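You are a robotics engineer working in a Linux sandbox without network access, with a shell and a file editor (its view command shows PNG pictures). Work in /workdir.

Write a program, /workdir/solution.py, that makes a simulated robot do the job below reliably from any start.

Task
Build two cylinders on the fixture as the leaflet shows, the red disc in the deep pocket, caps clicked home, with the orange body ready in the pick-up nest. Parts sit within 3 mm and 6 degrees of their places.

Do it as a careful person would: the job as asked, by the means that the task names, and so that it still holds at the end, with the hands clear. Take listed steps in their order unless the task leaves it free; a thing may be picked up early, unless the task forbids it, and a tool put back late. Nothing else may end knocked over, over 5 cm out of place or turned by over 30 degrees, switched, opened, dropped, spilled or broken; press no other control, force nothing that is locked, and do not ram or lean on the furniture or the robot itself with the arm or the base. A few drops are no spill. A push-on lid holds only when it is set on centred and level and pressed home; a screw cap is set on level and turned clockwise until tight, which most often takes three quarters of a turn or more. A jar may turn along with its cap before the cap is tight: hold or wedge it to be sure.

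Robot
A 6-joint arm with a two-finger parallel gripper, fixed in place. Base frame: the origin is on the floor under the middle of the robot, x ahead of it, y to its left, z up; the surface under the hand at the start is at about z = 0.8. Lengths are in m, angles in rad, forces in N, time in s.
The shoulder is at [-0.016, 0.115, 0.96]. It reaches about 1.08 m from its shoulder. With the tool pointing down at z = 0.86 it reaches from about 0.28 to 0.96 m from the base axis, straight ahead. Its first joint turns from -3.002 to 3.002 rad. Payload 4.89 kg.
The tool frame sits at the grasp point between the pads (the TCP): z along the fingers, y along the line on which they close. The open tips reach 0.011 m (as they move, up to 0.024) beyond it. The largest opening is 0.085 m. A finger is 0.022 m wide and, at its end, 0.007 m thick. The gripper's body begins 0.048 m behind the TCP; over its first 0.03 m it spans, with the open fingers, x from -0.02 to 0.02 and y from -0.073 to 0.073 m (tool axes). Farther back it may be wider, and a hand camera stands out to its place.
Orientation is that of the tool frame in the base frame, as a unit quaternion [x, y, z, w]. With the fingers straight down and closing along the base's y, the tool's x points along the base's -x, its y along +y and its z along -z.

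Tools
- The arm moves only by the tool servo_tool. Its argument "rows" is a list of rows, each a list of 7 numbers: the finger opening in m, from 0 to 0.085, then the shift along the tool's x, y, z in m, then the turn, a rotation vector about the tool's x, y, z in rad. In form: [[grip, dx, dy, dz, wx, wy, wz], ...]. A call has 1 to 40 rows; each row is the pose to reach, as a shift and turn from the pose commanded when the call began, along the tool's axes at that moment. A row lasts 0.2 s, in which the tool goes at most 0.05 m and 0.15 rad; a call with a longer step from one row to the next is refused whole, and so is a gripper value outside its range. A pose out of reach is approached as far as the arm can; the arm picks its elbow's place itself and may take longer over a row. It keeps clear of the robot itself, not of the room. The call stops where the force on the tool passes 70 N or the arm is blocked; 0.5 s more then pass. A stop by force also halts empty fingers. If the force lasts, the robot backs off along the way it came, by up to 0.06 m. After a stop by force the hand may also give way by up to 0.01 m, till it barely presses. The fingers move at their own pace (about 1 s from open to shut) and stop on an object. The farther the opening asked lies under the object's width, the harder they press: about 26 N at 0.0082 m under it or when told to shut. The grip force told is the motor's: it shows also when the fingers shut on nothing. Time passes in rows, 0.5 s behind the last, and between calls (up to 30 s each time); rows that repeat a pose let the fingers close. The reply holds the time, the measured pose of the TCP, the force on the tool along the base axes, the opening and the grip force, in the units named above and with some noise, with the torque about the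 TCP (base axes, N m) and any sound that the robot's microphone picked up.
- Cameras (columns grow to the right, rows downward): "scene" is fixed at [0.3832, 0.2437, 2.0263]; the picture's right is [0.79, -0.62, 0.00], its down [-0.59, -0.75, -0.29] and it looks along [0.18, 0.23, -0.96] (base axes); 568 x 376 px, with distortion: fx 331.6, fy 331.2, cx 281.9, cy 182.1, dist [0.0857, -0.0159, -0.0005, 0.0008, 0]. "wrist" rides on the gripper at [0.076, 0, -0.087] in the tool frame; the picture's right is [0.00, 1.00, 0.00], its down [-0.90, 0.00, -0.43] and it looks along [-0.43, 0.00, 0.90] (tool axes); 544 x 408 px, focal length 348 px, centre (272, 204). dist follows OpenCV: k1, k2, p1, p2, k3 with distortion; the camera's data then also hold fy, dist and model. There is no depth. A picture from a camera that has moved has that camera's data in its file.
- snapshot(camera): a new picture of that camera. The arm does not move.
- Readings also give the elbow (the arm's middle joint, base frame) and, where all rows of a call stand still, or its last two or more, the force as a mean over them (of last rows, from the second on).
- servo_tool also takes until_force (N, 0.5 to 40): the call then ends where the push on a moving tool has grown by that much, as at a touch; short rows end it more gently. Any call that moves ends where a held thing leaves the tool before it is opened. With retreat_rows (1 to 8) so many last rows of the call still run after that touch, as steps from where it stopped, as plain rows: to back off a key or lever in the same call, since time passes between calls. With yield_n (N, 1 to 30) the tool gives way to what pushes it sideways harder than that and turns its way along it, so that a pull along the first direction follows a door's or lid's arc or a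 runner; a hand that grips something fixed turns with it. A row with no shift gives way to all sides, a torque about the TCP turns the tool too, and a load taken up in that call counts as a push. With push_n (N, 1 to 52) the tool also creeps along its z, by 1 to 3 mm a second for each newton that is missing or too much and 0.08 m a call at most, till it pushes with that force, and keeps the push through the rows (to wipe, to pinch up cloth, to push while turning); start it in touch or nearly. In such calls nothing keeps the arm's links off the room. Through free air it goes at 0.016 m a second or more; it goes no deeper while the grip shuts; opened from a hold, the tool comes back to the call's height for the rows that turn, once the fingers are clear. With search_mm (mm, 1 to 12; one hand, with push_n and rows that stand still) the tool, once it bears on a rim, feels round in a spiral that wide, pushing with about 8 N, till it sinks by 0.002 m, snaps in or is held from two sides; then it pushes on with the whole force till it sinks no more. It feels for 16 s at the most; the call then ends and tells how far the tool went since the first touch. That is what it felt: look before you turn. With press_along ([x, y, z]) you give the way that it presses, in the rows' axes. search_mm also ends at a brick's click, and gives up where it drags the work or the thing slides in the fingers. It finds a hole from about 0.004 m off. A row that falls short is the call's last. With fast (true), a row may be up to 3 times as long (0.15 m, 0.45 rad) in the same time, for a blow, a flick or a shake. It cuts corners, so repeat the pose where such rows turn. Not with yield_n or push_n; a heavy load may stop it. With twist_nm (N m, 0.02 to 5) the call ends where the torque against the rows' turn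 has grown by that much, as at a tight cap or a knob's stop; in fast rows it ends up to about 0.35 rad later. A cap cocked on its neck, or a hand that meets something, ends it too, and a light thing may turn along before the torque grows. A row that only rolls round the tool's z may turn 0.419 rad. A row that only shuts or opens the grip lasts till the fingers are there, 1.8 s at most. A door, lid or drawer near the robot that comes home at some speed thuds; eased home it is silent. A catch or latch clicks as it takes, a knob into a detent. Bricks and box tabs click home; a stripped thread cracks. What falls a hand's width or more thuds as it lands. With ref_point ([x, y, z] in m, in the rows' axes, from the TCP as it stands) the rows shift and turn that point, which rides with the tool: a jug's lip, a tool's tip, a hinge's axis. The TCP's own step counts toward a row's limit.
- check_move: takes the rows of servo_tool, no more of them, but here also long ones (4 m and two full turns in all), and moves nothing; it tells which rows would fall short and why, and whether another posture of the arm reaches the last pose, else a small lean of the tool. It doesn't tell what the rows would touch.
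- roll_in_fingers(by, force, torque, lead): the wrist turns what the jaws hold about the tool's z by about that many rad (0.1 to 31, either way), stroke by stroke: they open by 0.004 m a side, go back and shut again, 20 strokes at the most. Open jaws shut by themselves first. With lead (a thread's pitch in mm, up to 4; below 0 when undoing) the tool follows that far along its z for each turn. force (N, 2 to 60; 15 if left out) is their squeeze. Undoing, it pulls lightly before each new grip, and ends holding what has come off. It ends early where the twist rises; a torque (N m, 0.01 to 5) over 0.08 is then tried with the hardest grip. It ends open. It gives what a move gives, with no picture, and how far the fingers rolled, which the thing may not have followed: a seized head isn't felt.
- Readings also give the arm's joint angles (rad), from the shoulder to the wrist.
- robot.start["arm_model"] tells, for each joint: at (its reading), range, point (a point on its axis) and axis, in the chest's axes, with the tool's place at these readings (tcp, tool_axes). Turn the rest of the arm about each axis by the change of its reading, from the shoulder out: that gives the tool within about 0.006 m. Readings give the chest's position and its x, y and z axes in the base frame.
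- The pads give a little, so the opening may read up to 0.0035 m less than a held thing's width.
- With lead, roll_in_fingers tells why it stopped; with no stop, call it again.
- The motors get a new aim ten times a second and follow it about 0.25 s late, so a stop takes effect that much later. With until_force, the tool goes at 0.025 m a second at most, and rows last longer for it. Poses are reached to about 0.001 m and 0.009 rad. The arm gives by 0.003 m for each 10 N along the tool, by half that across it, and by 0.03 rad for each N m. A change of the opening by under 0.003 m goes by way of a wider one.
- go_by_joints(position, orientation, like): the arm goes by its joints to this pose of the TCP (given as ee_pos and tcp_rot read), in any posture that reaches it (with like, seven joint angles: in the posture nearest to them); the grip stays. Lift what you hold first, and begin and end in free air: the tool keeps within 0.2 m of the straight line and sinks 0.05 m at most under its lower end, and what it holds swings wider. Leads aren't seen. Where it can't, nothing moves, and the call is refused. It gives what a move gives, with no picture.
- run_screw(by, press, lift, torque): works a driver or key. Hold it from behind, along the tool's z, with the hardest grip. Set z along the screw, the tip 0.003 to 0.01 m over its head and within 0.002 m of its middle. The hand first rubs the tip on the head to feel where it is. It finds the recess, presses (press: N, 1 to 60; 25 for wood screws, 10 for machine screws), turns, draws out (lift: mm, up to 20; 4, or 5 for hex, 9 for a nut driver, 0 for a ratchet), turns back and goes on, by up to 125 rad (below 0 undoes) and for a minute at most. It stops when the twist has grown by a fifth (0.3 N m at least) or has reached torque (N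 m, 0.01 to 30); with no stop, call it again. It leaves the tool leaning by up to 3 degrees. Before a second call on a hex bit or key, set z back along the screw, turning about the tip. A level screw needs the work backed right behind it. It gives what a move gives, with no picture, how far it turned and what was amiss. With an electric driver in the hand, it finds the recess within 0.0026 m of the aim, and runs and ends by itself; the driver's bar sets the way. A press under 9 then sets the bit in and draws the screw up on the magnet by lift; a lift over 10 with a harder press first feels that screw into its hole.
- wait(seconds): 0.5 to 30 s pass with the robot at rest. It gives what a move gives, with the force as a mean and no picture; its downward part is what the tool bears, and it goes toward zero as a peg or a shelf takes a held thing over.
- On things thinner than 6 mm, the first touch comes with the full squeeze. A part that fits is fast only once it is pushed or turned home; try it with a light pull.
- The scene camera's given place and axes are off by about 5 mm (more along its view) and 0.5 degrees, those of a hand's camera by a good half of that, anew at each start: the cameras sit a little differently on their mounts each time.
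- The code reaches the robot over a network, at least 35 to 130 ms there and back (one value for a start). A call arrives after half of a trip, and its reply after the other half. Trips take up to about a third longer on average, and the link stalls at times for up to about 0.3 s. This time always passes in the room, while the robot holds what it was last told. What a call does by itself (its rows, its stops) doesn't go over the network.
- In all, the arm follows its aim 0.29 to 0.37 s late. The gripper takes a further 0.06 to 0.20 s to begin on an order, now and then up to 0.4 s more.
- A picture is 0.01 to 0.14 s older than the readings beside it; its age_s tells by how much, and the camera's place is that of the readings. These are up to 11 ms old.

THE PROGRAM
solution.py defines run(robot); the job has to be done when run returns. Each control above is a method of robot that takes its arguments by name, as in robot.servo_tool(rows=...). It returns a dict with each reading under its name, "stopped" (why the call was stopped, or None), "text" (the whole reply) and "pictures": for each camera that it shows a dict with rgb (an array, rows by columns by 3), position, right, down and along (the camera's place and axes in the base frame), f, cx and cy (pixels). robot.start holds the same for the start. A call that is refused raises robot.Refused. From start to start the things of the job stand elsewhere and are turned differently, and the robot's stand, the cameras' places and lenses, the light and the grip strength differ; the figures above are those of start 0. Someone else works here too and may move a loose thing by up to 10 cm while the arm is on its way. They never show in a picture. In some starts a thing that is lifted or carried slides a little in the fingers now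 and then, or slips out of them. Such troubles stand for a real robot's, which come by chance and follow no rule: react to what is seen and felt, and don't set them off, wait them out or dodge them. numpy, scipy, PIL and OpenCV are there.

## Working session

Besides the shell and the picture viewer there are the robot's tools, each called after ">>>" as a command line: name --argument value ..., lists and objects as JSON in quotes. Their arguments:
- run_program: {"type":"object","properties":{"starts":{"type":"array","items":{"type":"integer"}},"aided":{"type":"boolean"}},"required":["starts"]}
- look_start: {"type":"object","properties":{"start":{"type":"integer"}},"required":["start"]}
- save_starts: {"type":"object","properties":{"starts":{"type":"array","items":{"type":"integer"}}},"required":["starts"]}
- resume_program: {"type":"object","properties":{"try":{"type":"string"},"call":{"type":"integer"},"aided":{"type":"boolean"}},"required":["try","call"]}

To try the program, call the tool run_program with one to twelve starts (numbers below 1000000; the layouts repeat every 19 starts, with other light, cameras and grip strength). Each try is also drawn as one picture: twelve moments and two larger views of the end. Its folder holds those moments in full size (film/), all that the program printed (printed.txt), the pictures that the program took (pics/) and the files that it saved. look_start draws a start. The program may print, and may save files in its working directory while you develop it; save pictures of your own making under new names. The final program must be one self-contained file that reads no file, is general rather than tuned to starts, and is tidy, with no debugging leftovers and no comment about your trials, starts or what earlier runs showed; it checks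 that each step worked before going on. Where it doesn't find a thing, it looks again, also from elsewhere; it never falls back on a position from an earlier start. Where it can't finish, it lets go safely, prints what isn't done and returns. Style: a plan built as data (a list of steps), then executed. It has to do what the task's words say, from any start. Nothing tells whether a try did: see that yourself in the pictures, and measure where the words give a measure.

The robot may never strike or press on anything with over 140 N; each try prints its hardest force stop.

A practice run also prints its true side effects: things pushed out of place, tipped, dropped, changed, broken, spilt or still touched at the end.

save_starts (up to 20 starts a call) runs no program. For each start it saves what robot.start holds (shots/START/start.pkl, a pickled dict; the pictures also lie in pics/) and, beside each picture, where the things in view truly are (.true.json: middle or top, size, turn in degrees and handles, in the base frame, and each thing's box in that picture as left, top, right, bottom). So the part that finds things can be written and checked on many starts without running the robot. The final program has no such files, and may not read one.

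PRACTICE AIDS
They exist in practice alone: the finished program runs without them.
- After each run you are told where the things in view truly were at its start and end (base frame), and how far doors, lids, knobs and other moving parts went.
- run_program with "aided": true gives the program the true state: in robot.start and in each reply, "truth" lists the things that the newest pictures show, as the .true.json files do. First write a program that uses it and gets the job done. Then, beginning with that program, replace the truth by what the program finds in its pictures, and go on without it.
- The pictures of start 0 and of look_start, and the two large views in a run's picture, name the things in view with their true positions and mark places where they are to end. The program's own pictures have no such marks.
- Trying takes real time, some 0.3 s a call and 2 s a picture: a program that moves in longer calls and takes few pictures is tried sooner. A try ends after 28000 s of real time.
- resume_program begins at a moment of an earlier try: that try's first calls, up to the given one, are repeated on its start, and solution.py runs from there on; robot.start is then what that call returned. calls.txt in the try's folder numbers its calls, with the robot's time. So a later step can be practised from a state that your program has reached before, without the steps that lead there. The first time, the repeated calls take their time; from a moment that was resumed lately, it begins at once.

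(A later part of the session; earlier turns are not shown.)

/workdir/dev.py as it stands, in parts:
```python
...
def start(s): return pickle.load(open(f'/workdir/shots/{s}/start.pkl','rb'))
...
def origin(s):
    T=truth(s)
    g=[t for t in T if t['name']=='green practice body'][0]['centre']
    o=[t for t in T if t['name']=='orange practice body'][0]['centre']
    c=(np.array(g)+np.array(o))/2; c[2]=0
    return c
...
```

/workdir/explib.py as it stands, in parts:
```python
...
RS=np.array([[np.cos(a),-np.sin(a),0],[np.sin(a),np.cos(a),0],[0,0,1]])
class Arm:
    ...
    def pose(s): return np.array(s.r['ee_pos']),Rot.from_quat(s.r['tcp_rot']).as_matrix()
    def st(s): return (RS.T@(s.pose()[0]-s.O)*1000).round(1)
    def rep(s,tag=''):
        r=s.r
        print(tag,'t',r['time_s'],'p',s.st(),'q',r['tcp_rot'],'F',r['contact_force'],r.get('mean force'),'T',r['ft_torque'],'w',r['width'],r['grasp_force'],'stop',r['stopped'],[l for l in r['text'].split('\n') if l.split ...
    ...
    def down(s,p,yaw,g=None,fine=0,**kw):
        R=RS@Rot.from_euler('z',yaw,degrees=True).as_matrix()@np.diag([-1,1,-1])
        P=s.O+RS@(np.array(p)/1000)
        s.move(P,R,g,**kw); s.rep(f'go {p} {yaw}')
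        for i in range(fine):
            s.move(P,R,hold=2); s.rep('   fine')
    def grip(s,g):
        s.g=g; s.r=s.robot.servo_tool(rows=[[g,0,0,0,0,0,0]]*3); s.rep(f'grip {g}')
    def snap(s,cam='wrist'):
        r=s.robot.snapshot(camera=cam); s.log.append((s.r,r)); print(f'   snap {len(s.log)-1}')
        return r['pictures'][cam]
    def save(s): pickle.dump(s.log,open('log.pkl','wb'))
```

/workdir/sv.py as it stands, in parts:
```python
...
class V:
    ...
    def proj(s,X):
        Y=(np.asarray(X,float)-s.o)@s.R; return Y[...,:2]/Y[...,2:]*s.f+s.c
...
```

```bash
cd /workdir; grep -n -E "16[0-9]\.[0-9] s" runs/006_start15/calls.txt; cat > exp.py <<'EOF'
def tip(w): return 24.1-54.6+np.sqrt(54.6**2-(w/2-7)**2)
def lower(A,d,f,step=1.5,**kw):
    n=int(np.ceil(abs(d)/step)); A.r=A.robot.servo_tool(rows=[[A.g,0,0,d/1000*k/n,0,0,0] for k in range(1,n+1)]+[[A.g,0,0,d/1000,0,0,0]]*2,until_force=f,**kw); A.rep(f'lower {d}')
def run(robot):
    np.set_printoptions(suppress=True)
    A=Arm(robot,[0.583,0.222,0]); A.g=0.03
    lower(A,14,5,step=1)
    A.r=robot.servo_tool(rows=[[A.g,0,0,0,0,0,0]]*5,push_n=15,search_mm=3); A.rep('search'); A.snap()
    for f in (20,30,40):
        A.r=robot.servo_tool(rows=[[A.g,0,0,0,0,0,0]]*10,push_n=f); A.rep(f'push {f}')
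    A.snap()
    lower(A,-10,30)
    A.grip(0.048); A.snap()
    A.down([-98.2,191.75,915],0,step=0.015); A.snap()
EOF
cat explib.py exp.py > solution.py
```

```text
113:113 160.0 s servo_tool
114:114 161.3 s servo_tool
115:115 162.7 s servo_tool
116:116 164.1 s servo_tool
117:117 164.2 s snapshot
118:118 166.0 s servo_tool
119:119 167.8 s servo_tool
120:120 169.6 s servo_tool
```

>>> resume_program --try "runs/006_start15" --call 116 --aided true

```text
start 15: the program ran to its end; ended at 203 s after 12 calls; force stops 0; side effects: none; picture: runs/008_start15/film.png
truly, at the start (base frame, m): red disc part middle [0.683, 0.393, 0.839], turned -45.0 degrees; wide white piston middle [0.517, 0.288, 0.816], turned -45.0 degrees; copper spring middle [0.482, 0.323, 0.813], turned -45.0 degrees; green practice body middle [0.441, 0.364, 0.819], turned -45.0 degrees; narrow brass piston middle [0.648, 0.156, 0.816], turned -45.0 degrees; copper spring middle [0.663, 0.121, 0.813], turned -27.0 degrees; orange practice body middle [0.725, 0.08, 0.819], turned -45.0 degrees; yellow practice cap middle [0.558, 0.247, 0.811], turned -45.0 degrees; yellow practice cap middle [0.607, 0.197, 0.811], turned -45.0 degrees; upper coils middle [0.482, 0.323, 0.821], slid to 0.0 (shut 0.0, open 0.008); practice parts rail middle [0.583, 0.222, 0.803], turned -45.0 degrees
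truly, at the end (base frame, m): red disc part middle [0.65, 0.426, 0.826], turned -45.0 degrees; wide white piston middle [0.649, 0.427, 0.825], turned -67.0 degrees; copper spring middle [0.481, 0.323, 0.813], turned -45.0 degrees; green practice body middle [0.441, 0.364, 0.819], turned -45.0 degrees; narrow brass piston middle [0.648, 0.156, 0.816], turned -45.0 degrees; copper spring middle [0.663, 0.121, 0.813], turned -27.0 degrees; orange practice body middle [0.725, 0.08, 0.819], turned -45.0 degrees; yellow practice cap middle [0.558, 0.247, 0.811], turned -45.0 degrees; yellow practice cap middle [0.607, 0.197, 0.811], turned -45.0 degrees; upper coils middle [0.481, 0.323, 0.821], slid to 0.0 (shut 0.0, open 0.008); spring feeder slide middle [0.809, 0.28, 0.826], slid to 0.0 (shut 0.0, open 0.066); upper coils middle [0.818, 0.271, 0.929], slid to 0.0 (shut 0.0, open 0.008); practice parts rail middle [0.583, 0.222, 0.803], turned -45.0 degrees; upper coils middle [0.663, 0.121, 0.821], slid to 0.0 (shut 0.0, open 0.008); cap pusher middle [1.046, 0.295, 0.849], slid to 0.0 (shut 0.0, open 0.083); spare end cap middle [0.267, 0.602, 0.807], turned -45.0 degrees
truly, parts that move: upper coils slides from 0 (shut) to 8 (open) mm: 0 at the start, 0 to 0.9 on the way, 0 at the end; spring feeder slide slides from 0 (shut) to 66 (open) mm: 0 at the start, 0 to 0 on the way, 0 at the end; cap pusher slides from 0 (shut) to 83 (open) mm: 0 at the start, 0 to 0 on the way, 0 at the end
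lower 14 t 168.7 p [-99.2 191.3 864.3] q [0.381, 0.925, -0.002, 0.001] F [-0.5, -0.1, 0.0] [-0.02, -0.12, 0.33] T [0.03, -0.03, 0.0] w 0.0307 0.1 stop None []
search t 186.3 p [-98.9 190.9 862.2] q [0.38, 0.925, 0.003, 0.0] F [0.0, 3.1, 7.6] [-0.78, 2.57, 7.76] T [0.05, 0.06, 0.02] w 0.0313 0.5 stop None ['the tool went since the first touch: [-0.0001, -0.0006, 0.0]']
   snap 0
push 20 t 189.9 p [-98.8 190.4 862.2] q [0.379, 0.925, 0.002, 0.0] F [-2.4, 0.3, 19.1] [-2.65, 0.68, 19.13] T [-0.03, 0.02, -0.02] w 0.0313 3.0 stop None []
push 30 t 192.7 p [-98.9 190.4 862.2] q [0.379, 0.925, 0.003, 0.0] F [-6.0, 0.5, 30.4] [-5.55, 0.29, 29.2] T [-0.17, 0.21, -0.05] w 0.0309 5.2 stop None []
push 40 t 195.5 p [-98.9 190.6 862.1] q [0.379, 0.925, 0.002, 0.001] F [-6.8, 0.5, 39.5] [-6.6, 0.45, 38.68] T [-0.29, 0.33, -0.07] w 0.0317 6.3 stop None []
   snap 1
lower -10 t 198.3 p [-98.9 190.5 862.2] q [0.379, 0.925, 0.001, 0.001] F [-2.4, 0.4, 21.7] [-2.15, -0.33, 21.64] T [-0.06, 0.02, 0.0] w 0.0313 3.1 stop None []
grip 0.048 t 200.9 p [-98.9 190.4 862.4] q [0.379, 0.925, 0.001, 0.001] F [-0.5, -0.7, 0.0] [0.0, -0.04, 0.07] T [0.0, 0.0, 0.02] w 0.0477 0.0 stop None []
   snap 2
go [-98.2, 191.75, 915] 0 t 203.2 p [-98.9 191.6 903.1] q [0.384, 0.923, -0.003, -0.001] F [0.3, 0.0, -0.7] [-0.16, 0.13, 0.01] T [-0.02, -0.05, 0.0] w 0.0477 0.0 stop None []
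   snap 3
```

```bash
cd /workdir; cat runs/008_start15/calls.txt | awk 'NR>70 && NR<119' | tr '\n' ';'; echo; cat runs/006_start15/calls.txt | awk 'NR>70 && NR<119' | tr '\n' ';'; ls runs/008_start15 runs/008_start15/pics | head -30
```

```text
71 101.7 s servo_tool;72 103.1 s servo_tool;73 104.5 s servo_tool;74 104.6 s snapshot;75 106.6 s servo_tool;76 107.9 s servo_tool;77 109.3 s servo_tool;78 110.7 s servo_tool;79 110.9 s snapshot;80 117.1 s servo_tool;81 117.2 s snapshot;82 119.8 s servo_tool;83 120.0 s snapshot;84 122.8 s servo_tool;85 122.9 s snapshot;86 124.9 s servo_tool;87 126.2 s servo_tool;88 127.6 s servo_tool;89 128.9 s servo_tool;90 129.1 s snapshot;91 132.9 s servo_tool;92 133.0 s snapshot;93 134.8 s servo_tool;94 134.9 s snapshot;95 137.1 s servo_tool;96 137.3 s snapshot;97 139.8 s servo_tool;98 141.6 s servo_tool;99 143.0 s servo_tool;100 144.4 s servo_tool;101 144.5 s snapshot;102 146.7 s servo_tool;103 148.0 s servo_tool;104 149.3 s servo_tool;105 150.7 s servo_tool;106 150.9 s snapshot;107 152.7 s servo_tool;108 152.8 s snapshot;109 155.4 s servo_tool;110 155.5 s snapshot;111 158.3 s servo_tool;112 158.4 s snapshot;113 160.6 s servo_tool;114 162.0 s servo_tool;115 163.4 s servo_tool;116 164.7 s servo_tool;117 168.7 s servo_tool;118 186.3 s servo_tool;
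71 104.5 s servo_tool;72 105.9 s servo_tool;73 107.3 s servo_tool;74 107.4 s snapshot;75 109.4 s servo_tool;76 110.8 s servo_tool;77 112.2 s servo_tool;78 113.6 s servo_tool;79 113.8 s snapshot;80 115.6 s servo_tool;81 115.8 s snapshot;82 118.4 s servo_tool;83 118.5 s snapshot;84 121.3 s servo_tool;85 121.4 s snapshot;86 123.4 s servo_tool;87 124.8 s servo_tool;88 126.2 s servo_tool;89 127.6 s servo_tool;90 127.7 s snapshot;91 131.5 s servo_tool;92 131.7 s snapshot;93 133.9 s servo_tool;94 134.0 s snapshot;95 136.2 s servo_tool;96 136.4 s snapshot;97 138.9 s servo_tool;98 140.8 s servo_tool;99 142.2 s servo_tool;100 143.6 s servo_tool;101 143.7 s snapshot;102 145.9 s servo_tool;103 147.2 s servo_tool;104 148.6 s servo_tool;105 150.0 s servo_tool;106 150.1 s snapshot;107 151.9 s servo_tool;108 152.1 s snapshot;109 154.7 s servo_tool;110 154.8 s snapshot;111 157.6 s servo_tool;112 157.7 s snapshot;113 160.0 s servo_tool;114 161.3 s servo_tool;115 162.7 s servo_tool;116 164.1 s servo_tool;117 164.2 s snapshot;118 166.0 s servo_tool;runs/008_start15:
calls.txt
film
film.png
pics
printed.txt
solution.py

runs/008_start15/pics:
145_wrist.json
145_wrist.png
149_wrist.json
149_wrist.png
153_wrist.json
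153_wrist.png
155_wrist.json
155_wrist.png
```

View /workdir/runs/008_start15/film.png

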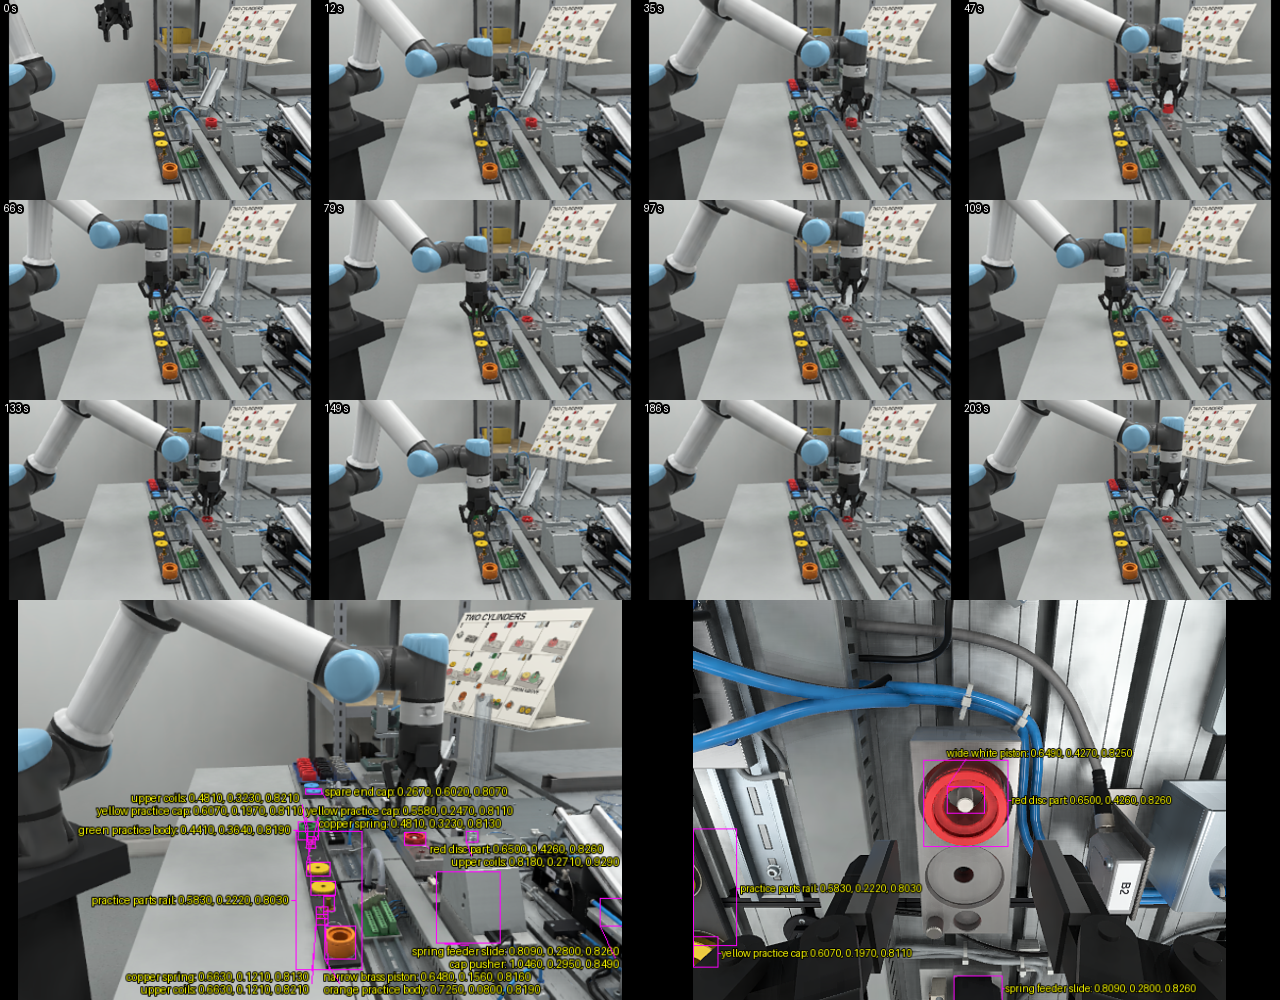

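```bash
cd /workdir; cat > exp.py <<'EOF'
def tip(w): return 24.1-54.6+np.sqrt(54.6**2-(w/2-7)**2)
def lower(A,d,f,step=1.5,**kw):
    n=int(np.ceil(abs(d)/step)); A.r=A.robot.servo_tool(rows=[[A.g,0,0,d/1000*k/n,0,0,0] for k in range(1,n+1)]+[[A.g,0,0,d/1000,0,0,0]]*2,until_force=f,**kw); A.rep(f'lower {d}')
def settle(A,p,tol=0.35,n=8):
    for i in range(n):
        e=np.array(p)-A.st()
        if np.hypot(*e[:2])<tol and abs(e[2])<0.8: break
        d=A.pose()[1].T@RS@e/1000*0.7
        A.r=A.robot.servo_tool(rows=[[A.g,*d,0,0,0]]*2)
    A.rep(f'settled {i}')
def pick(A,x,y,ztip,w,op,yaw=0):
    A.down([x,y,915],yaw,g=op/1000); A.down([x,y,ztip+tip(w)],yaw,step=0.015); settle(A,[x,y,ztip+tip(w)]); A.grip(0); off=np.array([x,y])-A.st()[:2]
    A.down([x,y,915],yaw,step=0.015); return off
def above(A,x,y,z,yaw=0):
    A.down([x,y,915],yaw,step=0.03); A.down([x,y,z+3],yaw,step=0.015); settle(A,[x,y,z])
def leave(A,op,yaw=0):
    A.grip(op/1000); p=A.st(); A.down([p[0],p[1],915],yaw,step=0.015); A.snap()
def run(robot):
    np.set_printoptions(suppress=True)
    A=Arm(robot,[0.583,0.222,0]); A.down([-50,100,950],0)
    for body,pocket,floor,piston,spring,cap in (((-50.6,191.2,827),(-98.2,191.75),814,(-93.7,-0.2),(-143.7,-0.2),(-35.55,-0.25)),((-201.8,-0.1,807),(-50.6,191.7),827,(92.1,-0.1),(128,-15),(34.4,-0.2))):
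        top=floor+25
        pick(A,body[0],body[1],body[2]+17,40,50); above(A,*pocket,832+17+tip(40)); lower(A,20,5,step=1); leave(A,48)
        pick(A,*piston,819,8,24); above(A,*pocket,top-2+12+tip(8)); lower(A,9,3,step=1); leave(A,14)
        pick(A,*spring,821,16,26); above(A,*pocket,top-2+14+tip(16)); lower(A,11,3,step=1); leave(A,22)
        pick(A,*cap,811.5,40,50); above(A,*pocket,top+2+4.5+tip(40)); A.snap()
        if floor==814:
            for i in range(12):
                lower(A,1.5,15,step=0.5)
        else:
            A.r=robot.servo_tool(rows=[[A.g,0,0,0,0,0,0]]*5,push_n=30,search_mm=3); A.rep('search')
        A.snap()
        lower(A,-3,30); leave(A,48)
    pick(A,200.5,0,807+17,40,50); above(A,-221.8,208.4,840+17+tip(40)); lower(A,15,4,step=1); leave(A,48)
    A.down([-221.8,208.4,940],135); A.snap()
    A.save()
EOF
cat explib.py exp.py > solution.py
```

```text
(no output)
```

>>> run_program --starts '[15]' --aided true

```text
start 15: the program ran to its end; ended at 361 s after 216 calls; force stops 0; side effects: none; picture: runs/009_start15/film.png
truly, at the start (base frame, m): red disc part middle [0.683, 0.393, 0.839], turned -45.0 degrees; wide white piston middle [0.517, 0.288, 0.816], turned -45.0 degrees; copper spring middle [0.482, 0.323, 0.813], turned -45.0 degrees; green practice body middle [0.441, 0.364, 0.819], turned -45.0 degrees; narrow brass piston middle [0.648, 0.156, 0.816], turned -45.0 degrees; copper spring middle [0.663, 0.121, 0.813], turned -27.0 degrees; orange practice body middle [0.725, 0.08, 0.819], turned -45.0 degrees; yellow practice cap middle [0.558, 0.247, 0.811], turned -45.0 degrees; yellow practice cap middle [0.607, 0.197, 0.811], turned -45.0 degrees; upper coils middle [0.482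, 0.323, 0.821], slid to 0.0 (shut 0.0, open 0.008); practice parts rail middle [0.583, 0.222, 0.803], turned -45.0 degrees
truly, at the end (base frame, m): red disc part middle [0.65, 0.426, 0.826], turned -46.0 degrees; green practice body middle [0.684, 0.393, 0.839], turned -32.0 degrees; orange practice body middle [0.56, 0.146, 0.82], turned 11.0 degrees; yellow practice cap middle [0.65, 0.426, 0.84], turned -45.0 degrees; yellow practice cap middle [0.684, 0.393, 0.853], turned -45.0 degrees; clamp knob middle [0.531, 0.665, 0.818], turned to 0.0 degrees (shut 0.0, open 180.0); slotted stop bar middle [0.5, 0.695, 0.806], slid to 0.0 (shut 0.0, open 0.04); practice parts rail middle [0.583, 0.222, 0.803], turned -45.0 degrees; spare end cap middle [0.267, 0.602, 0.807], turned -45.0 degrees; tray of spare parts middle [0.285, 0.655, 0.806], turned -45.0 degrees; wide plastic piston middle [0.301, 0.708, 0.812], turned -45.0 degrees; upper coils middle [0.818, 0.271, 0.929], slid to 0.0 (shut 0.0, open 0.008); height probe middle [0.346, 0.799, 0.897], slid to 0.0 (shut 0.0, open 0.064); spring feeder slide middle [0.809, 0.28, 0.826], slid to 0.0 (shut 0.0, open 0.066); spare end cap middle [0.232, 0.638, 0.807], turned -45.0 degrees; wide-bore cylinder body middle [0.254, 0.756, 0.815], turned -70.0 degrees
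truly, parts that move: upper coils slides from 0 (shut) to 8 (open) mm: 0 at the start, 0 to 2.7 on the way, 0 at the end; spring feeder slide slides from 0 (shut) to 66 (open) mm: 0 at the start, 0 to 0 on the way, 0 at the end; cap pusher slides from 0 (shut) to 83 (open) mm: 0 at the start, 0 to 0 on the way, 0 at the end; height probe slides from 0 (shut) to 64 (open) mm: 0 at the start, 0 to 0 on the way, 0 at the end; clamp knob turns from 0 (shut) to 180 (open) degrees: 0 at the start, 0 to 0 on the way, 0 at the end; slotted stop bar slides from 0 (shut) to 40 (open) mm: 0 at the start, 0 to 0 on the way, 0 at the end
0.35] T [0.02, 0.03, 0.03] w 0.0479 0.0 stop None []
go [np.float64(-51.8), np.float64(190.8), 915] 0 t 309.7 p [-49.8 189.6 914.8] q [0.383, 0.924, 0.0, -0.001] F [0.0, 0.2, 0.6] [0.02, -0.15, 0.27] T [0.0, -0.03, 0.0] w 0.0479 0.0 stop None []
   snap 11
go [200.5, 0, 915] 0 t 312.9 p [197.6   2.3 915. ] q [0.383, 0.924, -0.001, 0.001] F [0.9, -0.1, 0.8] [0.08, -0.43, -0.07] T [0.02, -0.02, 0.01] w 0.0502 0.1 stop None []
go [200.5, 0, np.float64(846.529802941365)] 0 t 315.3 p [202.7  -0.7 848.7] q [0.383, 0.924, -0.001, 0.001] F [-0.3, -0.3, -0.3] [0.25, 0.06, -0.26] T [-0.01, -0.01, 0.01] w 0.0502 0.0 stop None []
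settled 7 t 324.8 p [201.   -0.6 846.2] q [0.383, 0.924, -0.001, 0.001] F [-0.2, 0.1, 0.5] None T [-0.01, 0.01, -0.03] w 0.0502 0.0 stop None []
grip 0 t 327.2 p [200.9  -0.5 846.2] q [0.383, 0.924, 0.0, -0.001] F [0.6, -0.1, 0.3] [-0.03, 0.07, 0.11] T [0.0, 0.01, 0.01] w 0.0402 22.9 stop None []
go [200.5, 0, 915] 0 t 329.5 p [200.3   0.6 914.9] q [0.383, 0.924, 0.0, -0.001] F [0.3, 0.9, 0.3] [-0.16, -0.26, -0.02] T [0.0, -0.02, 0.02] w 0.0402 22.8 stop None []
go [-221.8, 208.4, 915] 0 t 331.8 p [ 37.5  68.6 919.2] q [0.39, 0.92, -0.027, -0.007] F [-0.7, 1.8, -0.2] None T [-0.16, -0.02, 0.01] w 0.006 1.1 stop stopped in row 8: the held thing left the tool; the commanded pose is now the measured one ['stopped in row 8: the held thing left the tool; the commanded pose is now the measured one']
go [-221.8, 208.4, np.float64(882.529802941365)] 0 t 337.1 p [-219.8  206.8  883.6] q [0.383, 0.924, 0.002, 0.001] F [0.7, 0.3, 0.4] [0.03, 0.34, 0.09] T [0.0, 0.01, 0.0] w 0.0 18.2 stop None []
settled 7 t 346.7 p [-221.3  208.9  879.8] q [0.383, 0.924, 0.002, 0.001] F [-0.2, 1.1, -0.2] None T [-0.03, -0.02, 0.01] w 0.0 16.8 stop None []
lower 15 t 350.9 p [-222.3  208.9  864.9] q [0.383, 0.924, 0.002, 0.001] F [-0.6, -0.7, -1.2] [0.28, -0.03, -0.17] T [-0.01, -0.02, -0.04] w 0.0 17.8 stop None []
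grip 0.048 t 353.1 p [-222.3  207.9  865. ] q [0.383, 0.924, 0.002, 0.001] F [-0.8, -1.5, 1.5] [-0.72, -0.71, 0.45] T [0.0, 0.0, 0.01] w 0.049 0.1 stop None []
go [np.float64(-222.3), np.float64(207.9), 915] 0 t 355.3 p [-221.9  208.2  915.1] q [0.383, 0.924, -0.001, 0.0] F [0.1, -0.6, 0.0] [0.15, -0.17, 0.18] T [-0.01, 0.03, -0.01] w 0.0486 0.1 stop None []
   snap 12
go [-221.8, 208.4, 940] 135 t 360.8 p [-223.5  208.4  939.3] q [-0.706, 0.708, 0.001, 0.001] F [-0.1, -0.3, -0.3] [-0.12, 0.05, 0.09] T [-0.02, 0.0, -0.01] w 0.0486 0.1 stop None []
   snap 13
```

```bash
cd /workdir; grep -v -E "^go|snap" runs/009_start15/printed.txt | sed 's/stop None \[\]//; s/ q \[[^]]*\]//;s/ T \[[^]]*\]//; s/\["stopped in.*//; s/: the force on the tool changed.*//; s/  */ /g' | cut -c1-230; python3 - <<EOF
from PIL import Image, ImageDraw
import glob
F=sorted(glob.glob('runs/009_start15/pics/*wrist.png'))[1:]
M=Image.new('RGB',(300*5,250*3))
for k,f in enumerate(F):
    im=Image.open(f).crop((122,100,422,350)); ImageDraw.Draw(im).text((3,3),str(k),fill=(255,0,255)); M.paste(im,(300*(k%5),250*(k//5)))
M.save('tmp/m.png')
EOF
```

```text
settled 2 t 9.8 p [-50.7 191.3 866.8] F [0.5, -0.2, 1.0] None w 0.0505 0.0 
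grip 0 t 11.5 p [-50.7 191.3 867. ] F [0.7, 0.0, 1.0] [-0.19, -0.1, 0.24] w 0.0399 22.7 
settled 7 t 26.9 p [-98.6 191.4 872.1] F [0.5, -0.3, 1.1] None w 0.0399 23.1 
lower 20 t 32.1 p [-98.6 191.9 853.9] F [-1.0, -0.3, 4.4] [-0.71, -0.79, 4.05] w 0.0399 22.5 
grip 0.048 t 34.3 p [-98.6 191.9 854. ] F [-0.4, -0.2, -0.6] [0.08, -0.1, -0.03] w 0.0481 0.1 
settled 0 t 41.8 p [-93.6 -0.4 843.2] F [-0.8, 1.0, -0.6] [0.16, 0.03, -0.28] w 0.024 0.2 
grip 0 t 43.6 p [-93.6 -0.4 843.3] F [0.3, 0.0, 0.5] [-0.05, 0.05, 0.13] w 0.008 23.0 
settled 2 t 53.2 p [-98. 191.9 873.4] F [0.5, 0.0, 0.6] None w 0.008 22.9 
lower 9 t 56.1 p [-99. 192.6 864.8] F [-0.5, 0.4, 0.6] [0.09, -0.15, -0.02] w 0.008 22.7 
grip 0.014 t 57.7 p [-99. 192.6 864.9] F [1.6, -0.4, -0.2] [0.05, 0.15, 0.03] w 0.0137 0.0 
settled 3 t 68.3 p [-143.6 -0.5 844.5] F [-0.5, 0.5, -0.6] None w 0.0255 0.1 
grip 0 t 70.1 p [-143.6 -0.5 844.5] F [-0.3, -0.5, 0.2] [-0.26, -0.04, 0.22] w 0.0159 22.9 
settled 7 t 86.8 p [-98.9 191.7 874.9] F [0.0, -0.3, -0.3] None w 0.0159 22.9 
lower 11 t 90.2 p [-98. 193.7 864.8] F [0.8, 0.7, 0.0] [0.07, -0.08, -0.18] w 0.0159 23.0 
grip 0.022 t 91.7 p [-98. 193.7 864.9] F [0.4, 0.2, -0.8] [-0.03, -0.01, 0.14] w 0.0217 0.1 
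settled 5 t 105.1 p [-35.8 -0.1 833.7] F [0.5, 0.2, -0.5] None w 0.0497 0.1 
grip 0 t 106.9 p [-35.8 -0.1 833.8] F [-0.3, 0.3, 0.8] [0.03, -0.1, 0.14] w 0.0399 23.2 
settled 7 t 124.0 p [-97.5 192. 868.4] F [0.2, 0.2, -1.3] None w 0.0399 22.9 
lower 1.5 t 126.0 p [-97.7 190.7 867.4] F [0.3, -0.7, 0.0] [0.18, 0.03, 0.36] w 0.0399 22.9 
lower 1.5 t 127.8 p [-97.7 190.8 864.3] F [0.1, -0.1, 0.6] [-0.21, -0.11, -0.07] w 0.0399 23.1 
lower 1.5 t 129.6 p [-97.7 190.8 863.3] F [-0.4, 0.3, 1.9] [-0.21, 0.2, 2.3] w 0.0399 23.1 
lower 1.5 t 131.4 p [-97.9 190.8 863. ] F [0.1, -0.1, 4.4] [-0.56, -0.2, 4.68] w 0.0399 22.3 
lower 1.5 t 133.2 p [-97.9 191. 862.9] F [-0.9, -0.8, 6.9] [-0.55, -0.08, 6.64] w 0.0399 22.4 
lower 1.5 t 135.0 p [-97.8 191.1 862.8] F [-0.8, 0.7, 9.0] [-0.66, -0.32, 8.12] w 0.0399 22.7 
lower 1.5 t 138.5 p [-97.9 191.3 861.2] F [-1.8, -1.2, 12.9] [-1.96, -1.31, 12.98] w 0.0399 22.8 
lower 1.5 t 140.3 p [-97.9 191.2 860.8] F [-0.3, 1.4, 15.4] [-0.45, 0.54, 15.37] w 0.0399 22.3 
lower 1.5 t 142.1 p [-97.9 191.3 860.1] F [-2.2, 1.5, 17.3] [-1.77, 1.73, 17.48] w 0.0399 23.2 
lower 1.5 t 143.8 p [-97.8 191.3 859.6] F [-2.7, -1.9, 19.2] [-2.77, -1.35, 18.33] w 0.0399 22.7 
lower 1.5 t 145.6 p [-97.9 191.2 859.3] F [-2.1, 0.6, 19.5] [-1.49, -0.35, 20.14] w 0.0399 22.7 
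lower -3 t 147.4 p [-97.9 191.2 859.3] F [1.4, -0.7, 14.3] [0.76, -0.89, 14.64] w 0.0399 23.5 
grip 0.048 t 149.6 p [-97.9 191.1 859.4] F [-0.7, 0.1, 0.0] [0.14, 0.09, 0.22] w 0.0482 0.1 
settled 2 t 159.2 p [-202. -0.2 846.4] F [-0.1, 0.9, 0.5] None w 0.0499 0.0 
grip 0 t 161.0 p [-202. -0.2 846.5] F [-0.4, 0.4, 0.7] [-0.1, -0.1, 0.16] w 0.0401 22.0 
settled 7 t 178.1 p [-50.8 191.1 871.3] F [-0.3, 0.9, -0.3] None w 0.0401 22.1 
lower 20 t 180.7 p [-50.6 192. 866.5] F [-0.2, 0.0, 0.7] None w 0.0401 22.3 stop stopped in row 10
grip 0.048 t 182.3 p [-50.6 192.1 866.5] F [-0.1, -1.1, -1.2] [-0.1, -0.24, -0.06] w 0.0481 0.0 
settled 4 t 194.4 p [ 92. 0.1 842.4] F [0.0, -0.7, -0.2] None w 0.0239 0.1 
grip 0 t 196.2 p [ 91.9 0.1 842.4] F [-0.3, -0.2, 0.6] [0.04, 0.03, -0.04] w 0.0081 23.2 
settled 7 t 212.8 p [-50.8 191.2 887. ] F [0.0, 0.6, -0.5] None w 0.0081 22.6 
lower 9 t 215.8 p [-50.1 191.6 878.3] F [0.1, 0.3, 0.2] [-0.11, -0.47, -0.31] w 0.0081 22.7 
grip 0.014 t 217.4 p [-50.1 191.6 878.2] F [0.2, 0.4, -0.3] [-0.25, -0.08, 0.3] w 0.0136 0.1 
settled 7 t 234.3 p [127.8 -15.2 845.6] F [0.0, 0.4, 0.4] None w 0.0256 0.0 
grip 0 t 236.0 p [127.9 -15.1 845.8] F [0.0, 0.9, -0.1] [0.13, 0.09, -0.11] w 0.0161 23.0 
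settled 7 t 252.9 p [-50.3 191.1 888.3] F [0.2, -0.6, 0.7] None w 0.0 18.7 
lower 11 t 256.3 p [-50.2 190.6 879.6] F [-0.9, 0.2, -0.9] [0.06, -0.01, 0.08] w 0.0 18.4 
grip 0.022 t 258.1 p [-50.2 190.6 879.6] F [-0.5, 0.0, -0.1] [0.03, 0.26, -0.08] w 0.0221 0.0 
settled 7 t 274.9 p [ 33.5 0.3 834.3] F [0.1, -0.1, 1.2] None w 0.0501 0.0 
grip 0 t 276.7 p [ 33.6 0.2 834.3] F [0.0, -0.1, 0.1] [-0.03, 0.0, -0.01] w 0.0398 22.9 
settled 7 t 293.8 p [-50.4 191.1 882.2] F [-0.1, -0.2, -0.3] None w 0.0398 22.9 
lower -3 t 306.1 p [-51.8 190.8 874.4] F [-0.1, -0.2, -0.2] [0.02, 0.09, -0.56] w 0.0398 22.7 
grip 0.048 t 307.7 p [-51.8 190.8 874.4] F [0.7, 0.2, 0.5] [0.06, 0.07, -0.35] w 0.0479 0.0 
settled 7 t 324.8 p [201. -0.6 846.2] F [-0.2, 0.1, 0.5] None w 0.0502 0.0 
grip 0 t 327.2 p [200.9 -0.5 846.2] F [0.6, -0.1, 0.3] [-0.03, 0.07, 0.11] w 0.0402 22.9 
settled 7 t 346.7 p [-221.3 208.9 879.8] F [-0.2, 1.1, -0.2] None w 0.0 16.8 
lower 15 t 350.9 p [-222.3 208.9 864.9] F [-0.6, -0.7, -1.2] [0.28, -0.03, -0.17] w 0.0 17.8 
grip 0.048 t 353.1 p [-222.3 207.9 865. ] F [-0.8, -1.5, 1.5] [-0.72, -0.71, 0.45] w 0.049 0.1 
```

View /workdir/tmp/m.png

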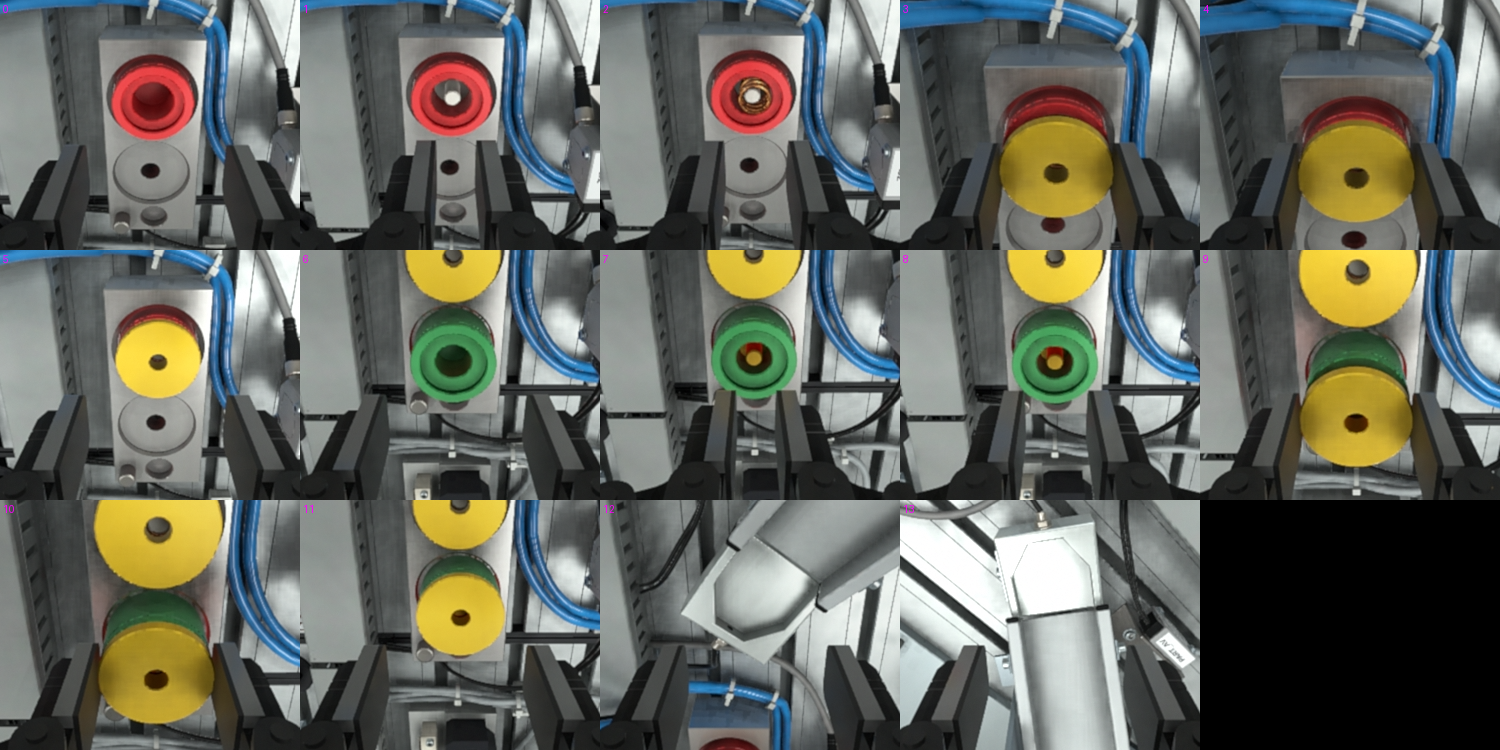

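```bash
cd /workdir; grep -E -i "click|sound|left the|search|thud|heard" runs/009_start15/printed.txt | cut -c1-480; echo; grep -A6 "t 236.0" runs/009_start15/printed.txt | cut -c1-330; ls runs/009_start15/film
```

```text
lower 1.5 t 136.8 p [-97.9 191.3 861.3] q [0.383, 0.924, 0.0, 0.001] F [-1.6, -0.9, 10.5] [-1.09, -0.22, 10.13] T [-0.03, 0.09, 0.03] w 0.0399 22.8 stop None ['heard: snap']
go [-50.6, 191.7, 915] 0 t 240.6 p [ 26.4 102.8 914.5] q [0.383, 0.924, -0.003, -0.001] F [-0.4, 2.0, 0.6] None T [-0.14, -0.03, -0.01] w 0.0 19.1 stop stopped in row 8: the held thing left the tool; the commanded pose is now the measured one ['stopped in row 8: the held thing left the tool; the commanded pose is now the measured one']
search t 304.4 p [-51.1 191.  872.4] q [0.383, 0.924, 0.0, 0.004] F [-0.2, -1.4, 3.5] [-0.8, 0.94, 8.81] T [-0.03, 0.02, 0.01] w 0.0398 22.9 stop stopped in row 5: it sank and bears again, or is held from two sides; the commanded pose is now the measured one ['the tool went since the first touch: [-0.0007, 0.0, -0.0045]', 'heard: snap', 'stopped in row 5: it sank and bears again, or is held from two sides; the commanded pose is now the measured one']
go [-221.8, 208.4, 915] 0 t 331.8 p [ 37.5  68.6 919.2] q [0.39, 0.92, -0.027, -0.007] F [-0.7, 1.8, -0.2] None T [-0.16, -0.02, 0.01] w 0.006 1.1 stop stopped in row 8: the held thing left the tool; the commanded pose is now the measured one ['stopped in row 8: the held thing left the tool; the commanded pose is now the measured one']

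grip 0 t 236.0 p [127.9 -15.1 845.8] q [0.384, 0.923, -0.001, 0.0] F [0.0, 0.9, -0.1] [0.13, 0.09, -0.11] T [-0.02, -0.02, -0.02] w 0.0161 23.0 stop None []
go [128, -15, 915] 0 t 238.4 p [127.9 -14.1 914.7] q [0.384, 0.923, -0.001, 0.0] F [-0.8, -0.7, 0.6] [-0.01, 0.16, -0.06] T [0.01, -0.04, 0.01] w 0.0161 23.0 stop None []
go [-50.6, 191.7, 915] 0 t 240.6 p [ 26.4 102.8 914.5] q [0.383, 0.924, -0.003, -0.001] F [-0.4, 2.0, 0.6] None T [-0.14, -0.03, -0.01] w 0.0 19.1 stop stopped in row 8: the held thing left the tool; the commanded pose is now the measured one ['stopped in row 8: the held thing left the tool; the commanded pose is now the measure
go [-50.6, 191.7, np.float64(891.0908417227652)] 0 t 243.5 p [-47.2 189.8 891.2] q [0.383, 0.924, -0.004, -0.002] F [0.7, -0.8, -0.3] [0.18, 0.1, 0.13] T [-0.01, 0.01, -0.02] w 0.0 18.3 stop None []
settled 7 t 252.9 p [-50.3 191.1 888.3] q [0.383, 0.924, -0.004, -0.002] F [0.2, -0.6, 0.7] None T [0.02, -0.01, -0.03] w 0.0 18.7 stop None []
lower 11 t 256.3 p [-50.2 190.6 879.6] q [0.383, 0.924, -0.004, -0.002] F [-0.9, 0.2, -0.9] [0.06, -0.01, 0.08] T [0.01, 0.01, 0.0] w 0.0 18.4 stop None []
grip 0.022 t 258.1 p [-50.2 190.6 879.6] q [0.383, 0.924, -0.004, -0.002] F [-0.5, 0.0, -0.1] [0.03, 0.26, -0.08] T [0.0, 0.0, -0.02] w 0.0221 0.0 stop None []
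00_0s.png
01_23s.png
02_46s.png
03_70s.png
04_94s.png
05_112s.png
06_140s.png
07_167s.png
08_209s.png
09_260s.png
10_306s.png
11_361s.png
```

View /workdir/runs/009_start15/film.png

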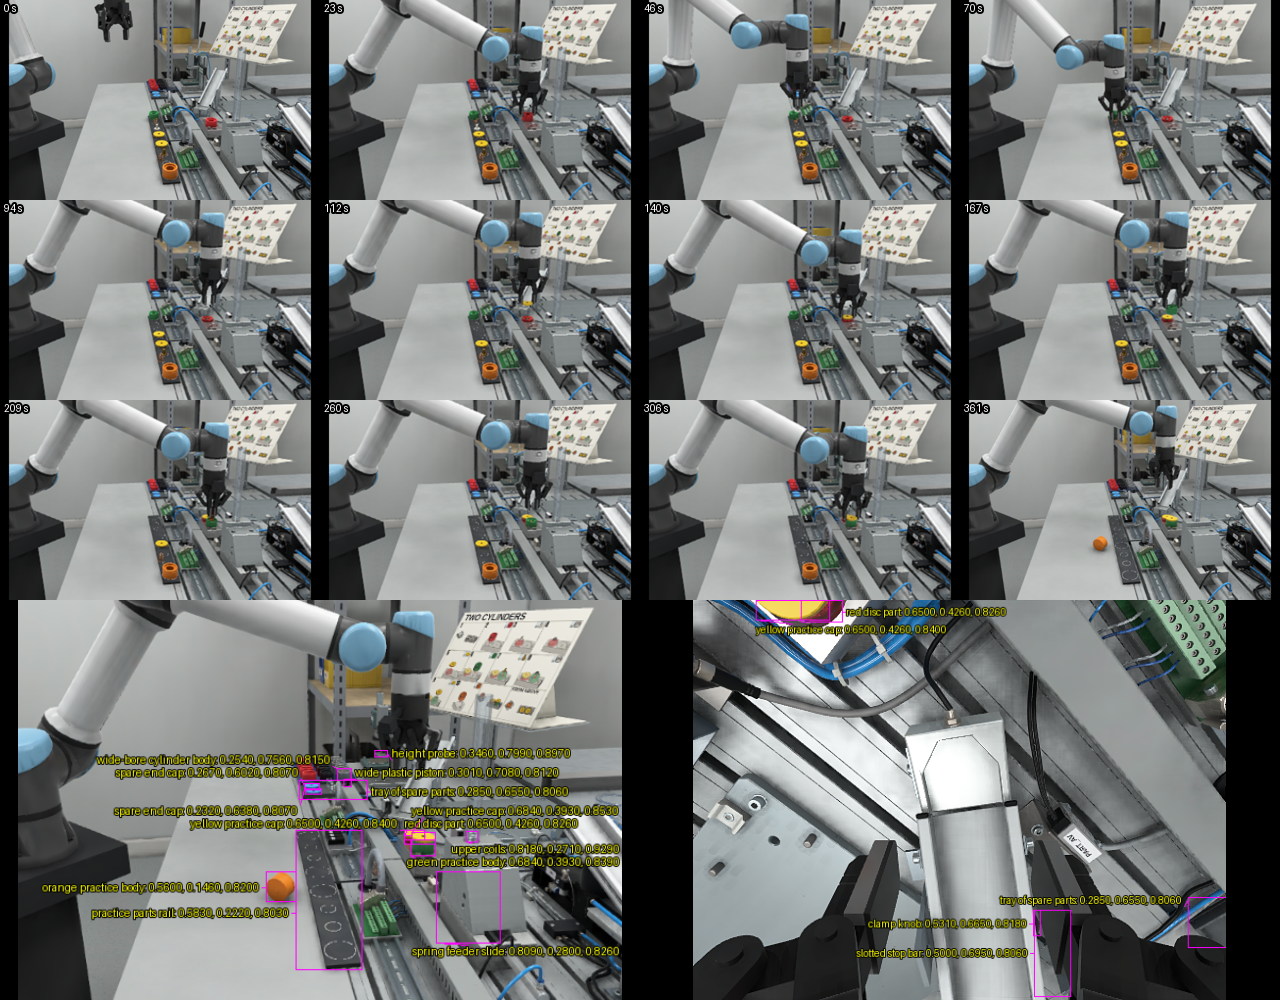

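```bash
cd /workdir; python3 - <<'EOF'
from sv import *
from dev import start, origin, proj, RS as R_
np.set_printoptions(suppress=True,precision=2)
ims=[]
for s in (4,2,18,14):
    p=start(s)['pictures']['scene']; O=origin(s)
    im=Image.fromarray(p['rgb']); c=proj(p,O+R_@np.array([0.05,0.08,0.85]))[0]
    k=5; box=(int(c[0])-85,int(c[1])-70,int(c[0])+85,int(c[1])+70); im=im.crop(box).resize((170*k,140*k),Image.BICUBIC); d=ImageDraw.Draw(im)
    for (x,y) in ((0.05,0.085),):
        for z in (0.8,0.82,0.84,0.86,0.88,0.9,0.92):
            u,v=(proj(p,O+R_@np.array([x,y,z]))[0]-box[:2]+.5)*k; d.ellipse([u-2,v-2,u+2,v+2],fill=(255,0,255)); d.text((u+4,v-5),str(z),fill=(255,0,255))
    ims.append(np.array(im))
Image.fromarray(np.vstack([np.hstack(ims[:2]),np.hstack(ims[2:])])).save('tmp/m.png')
EOF
```

```text
(no output)
```

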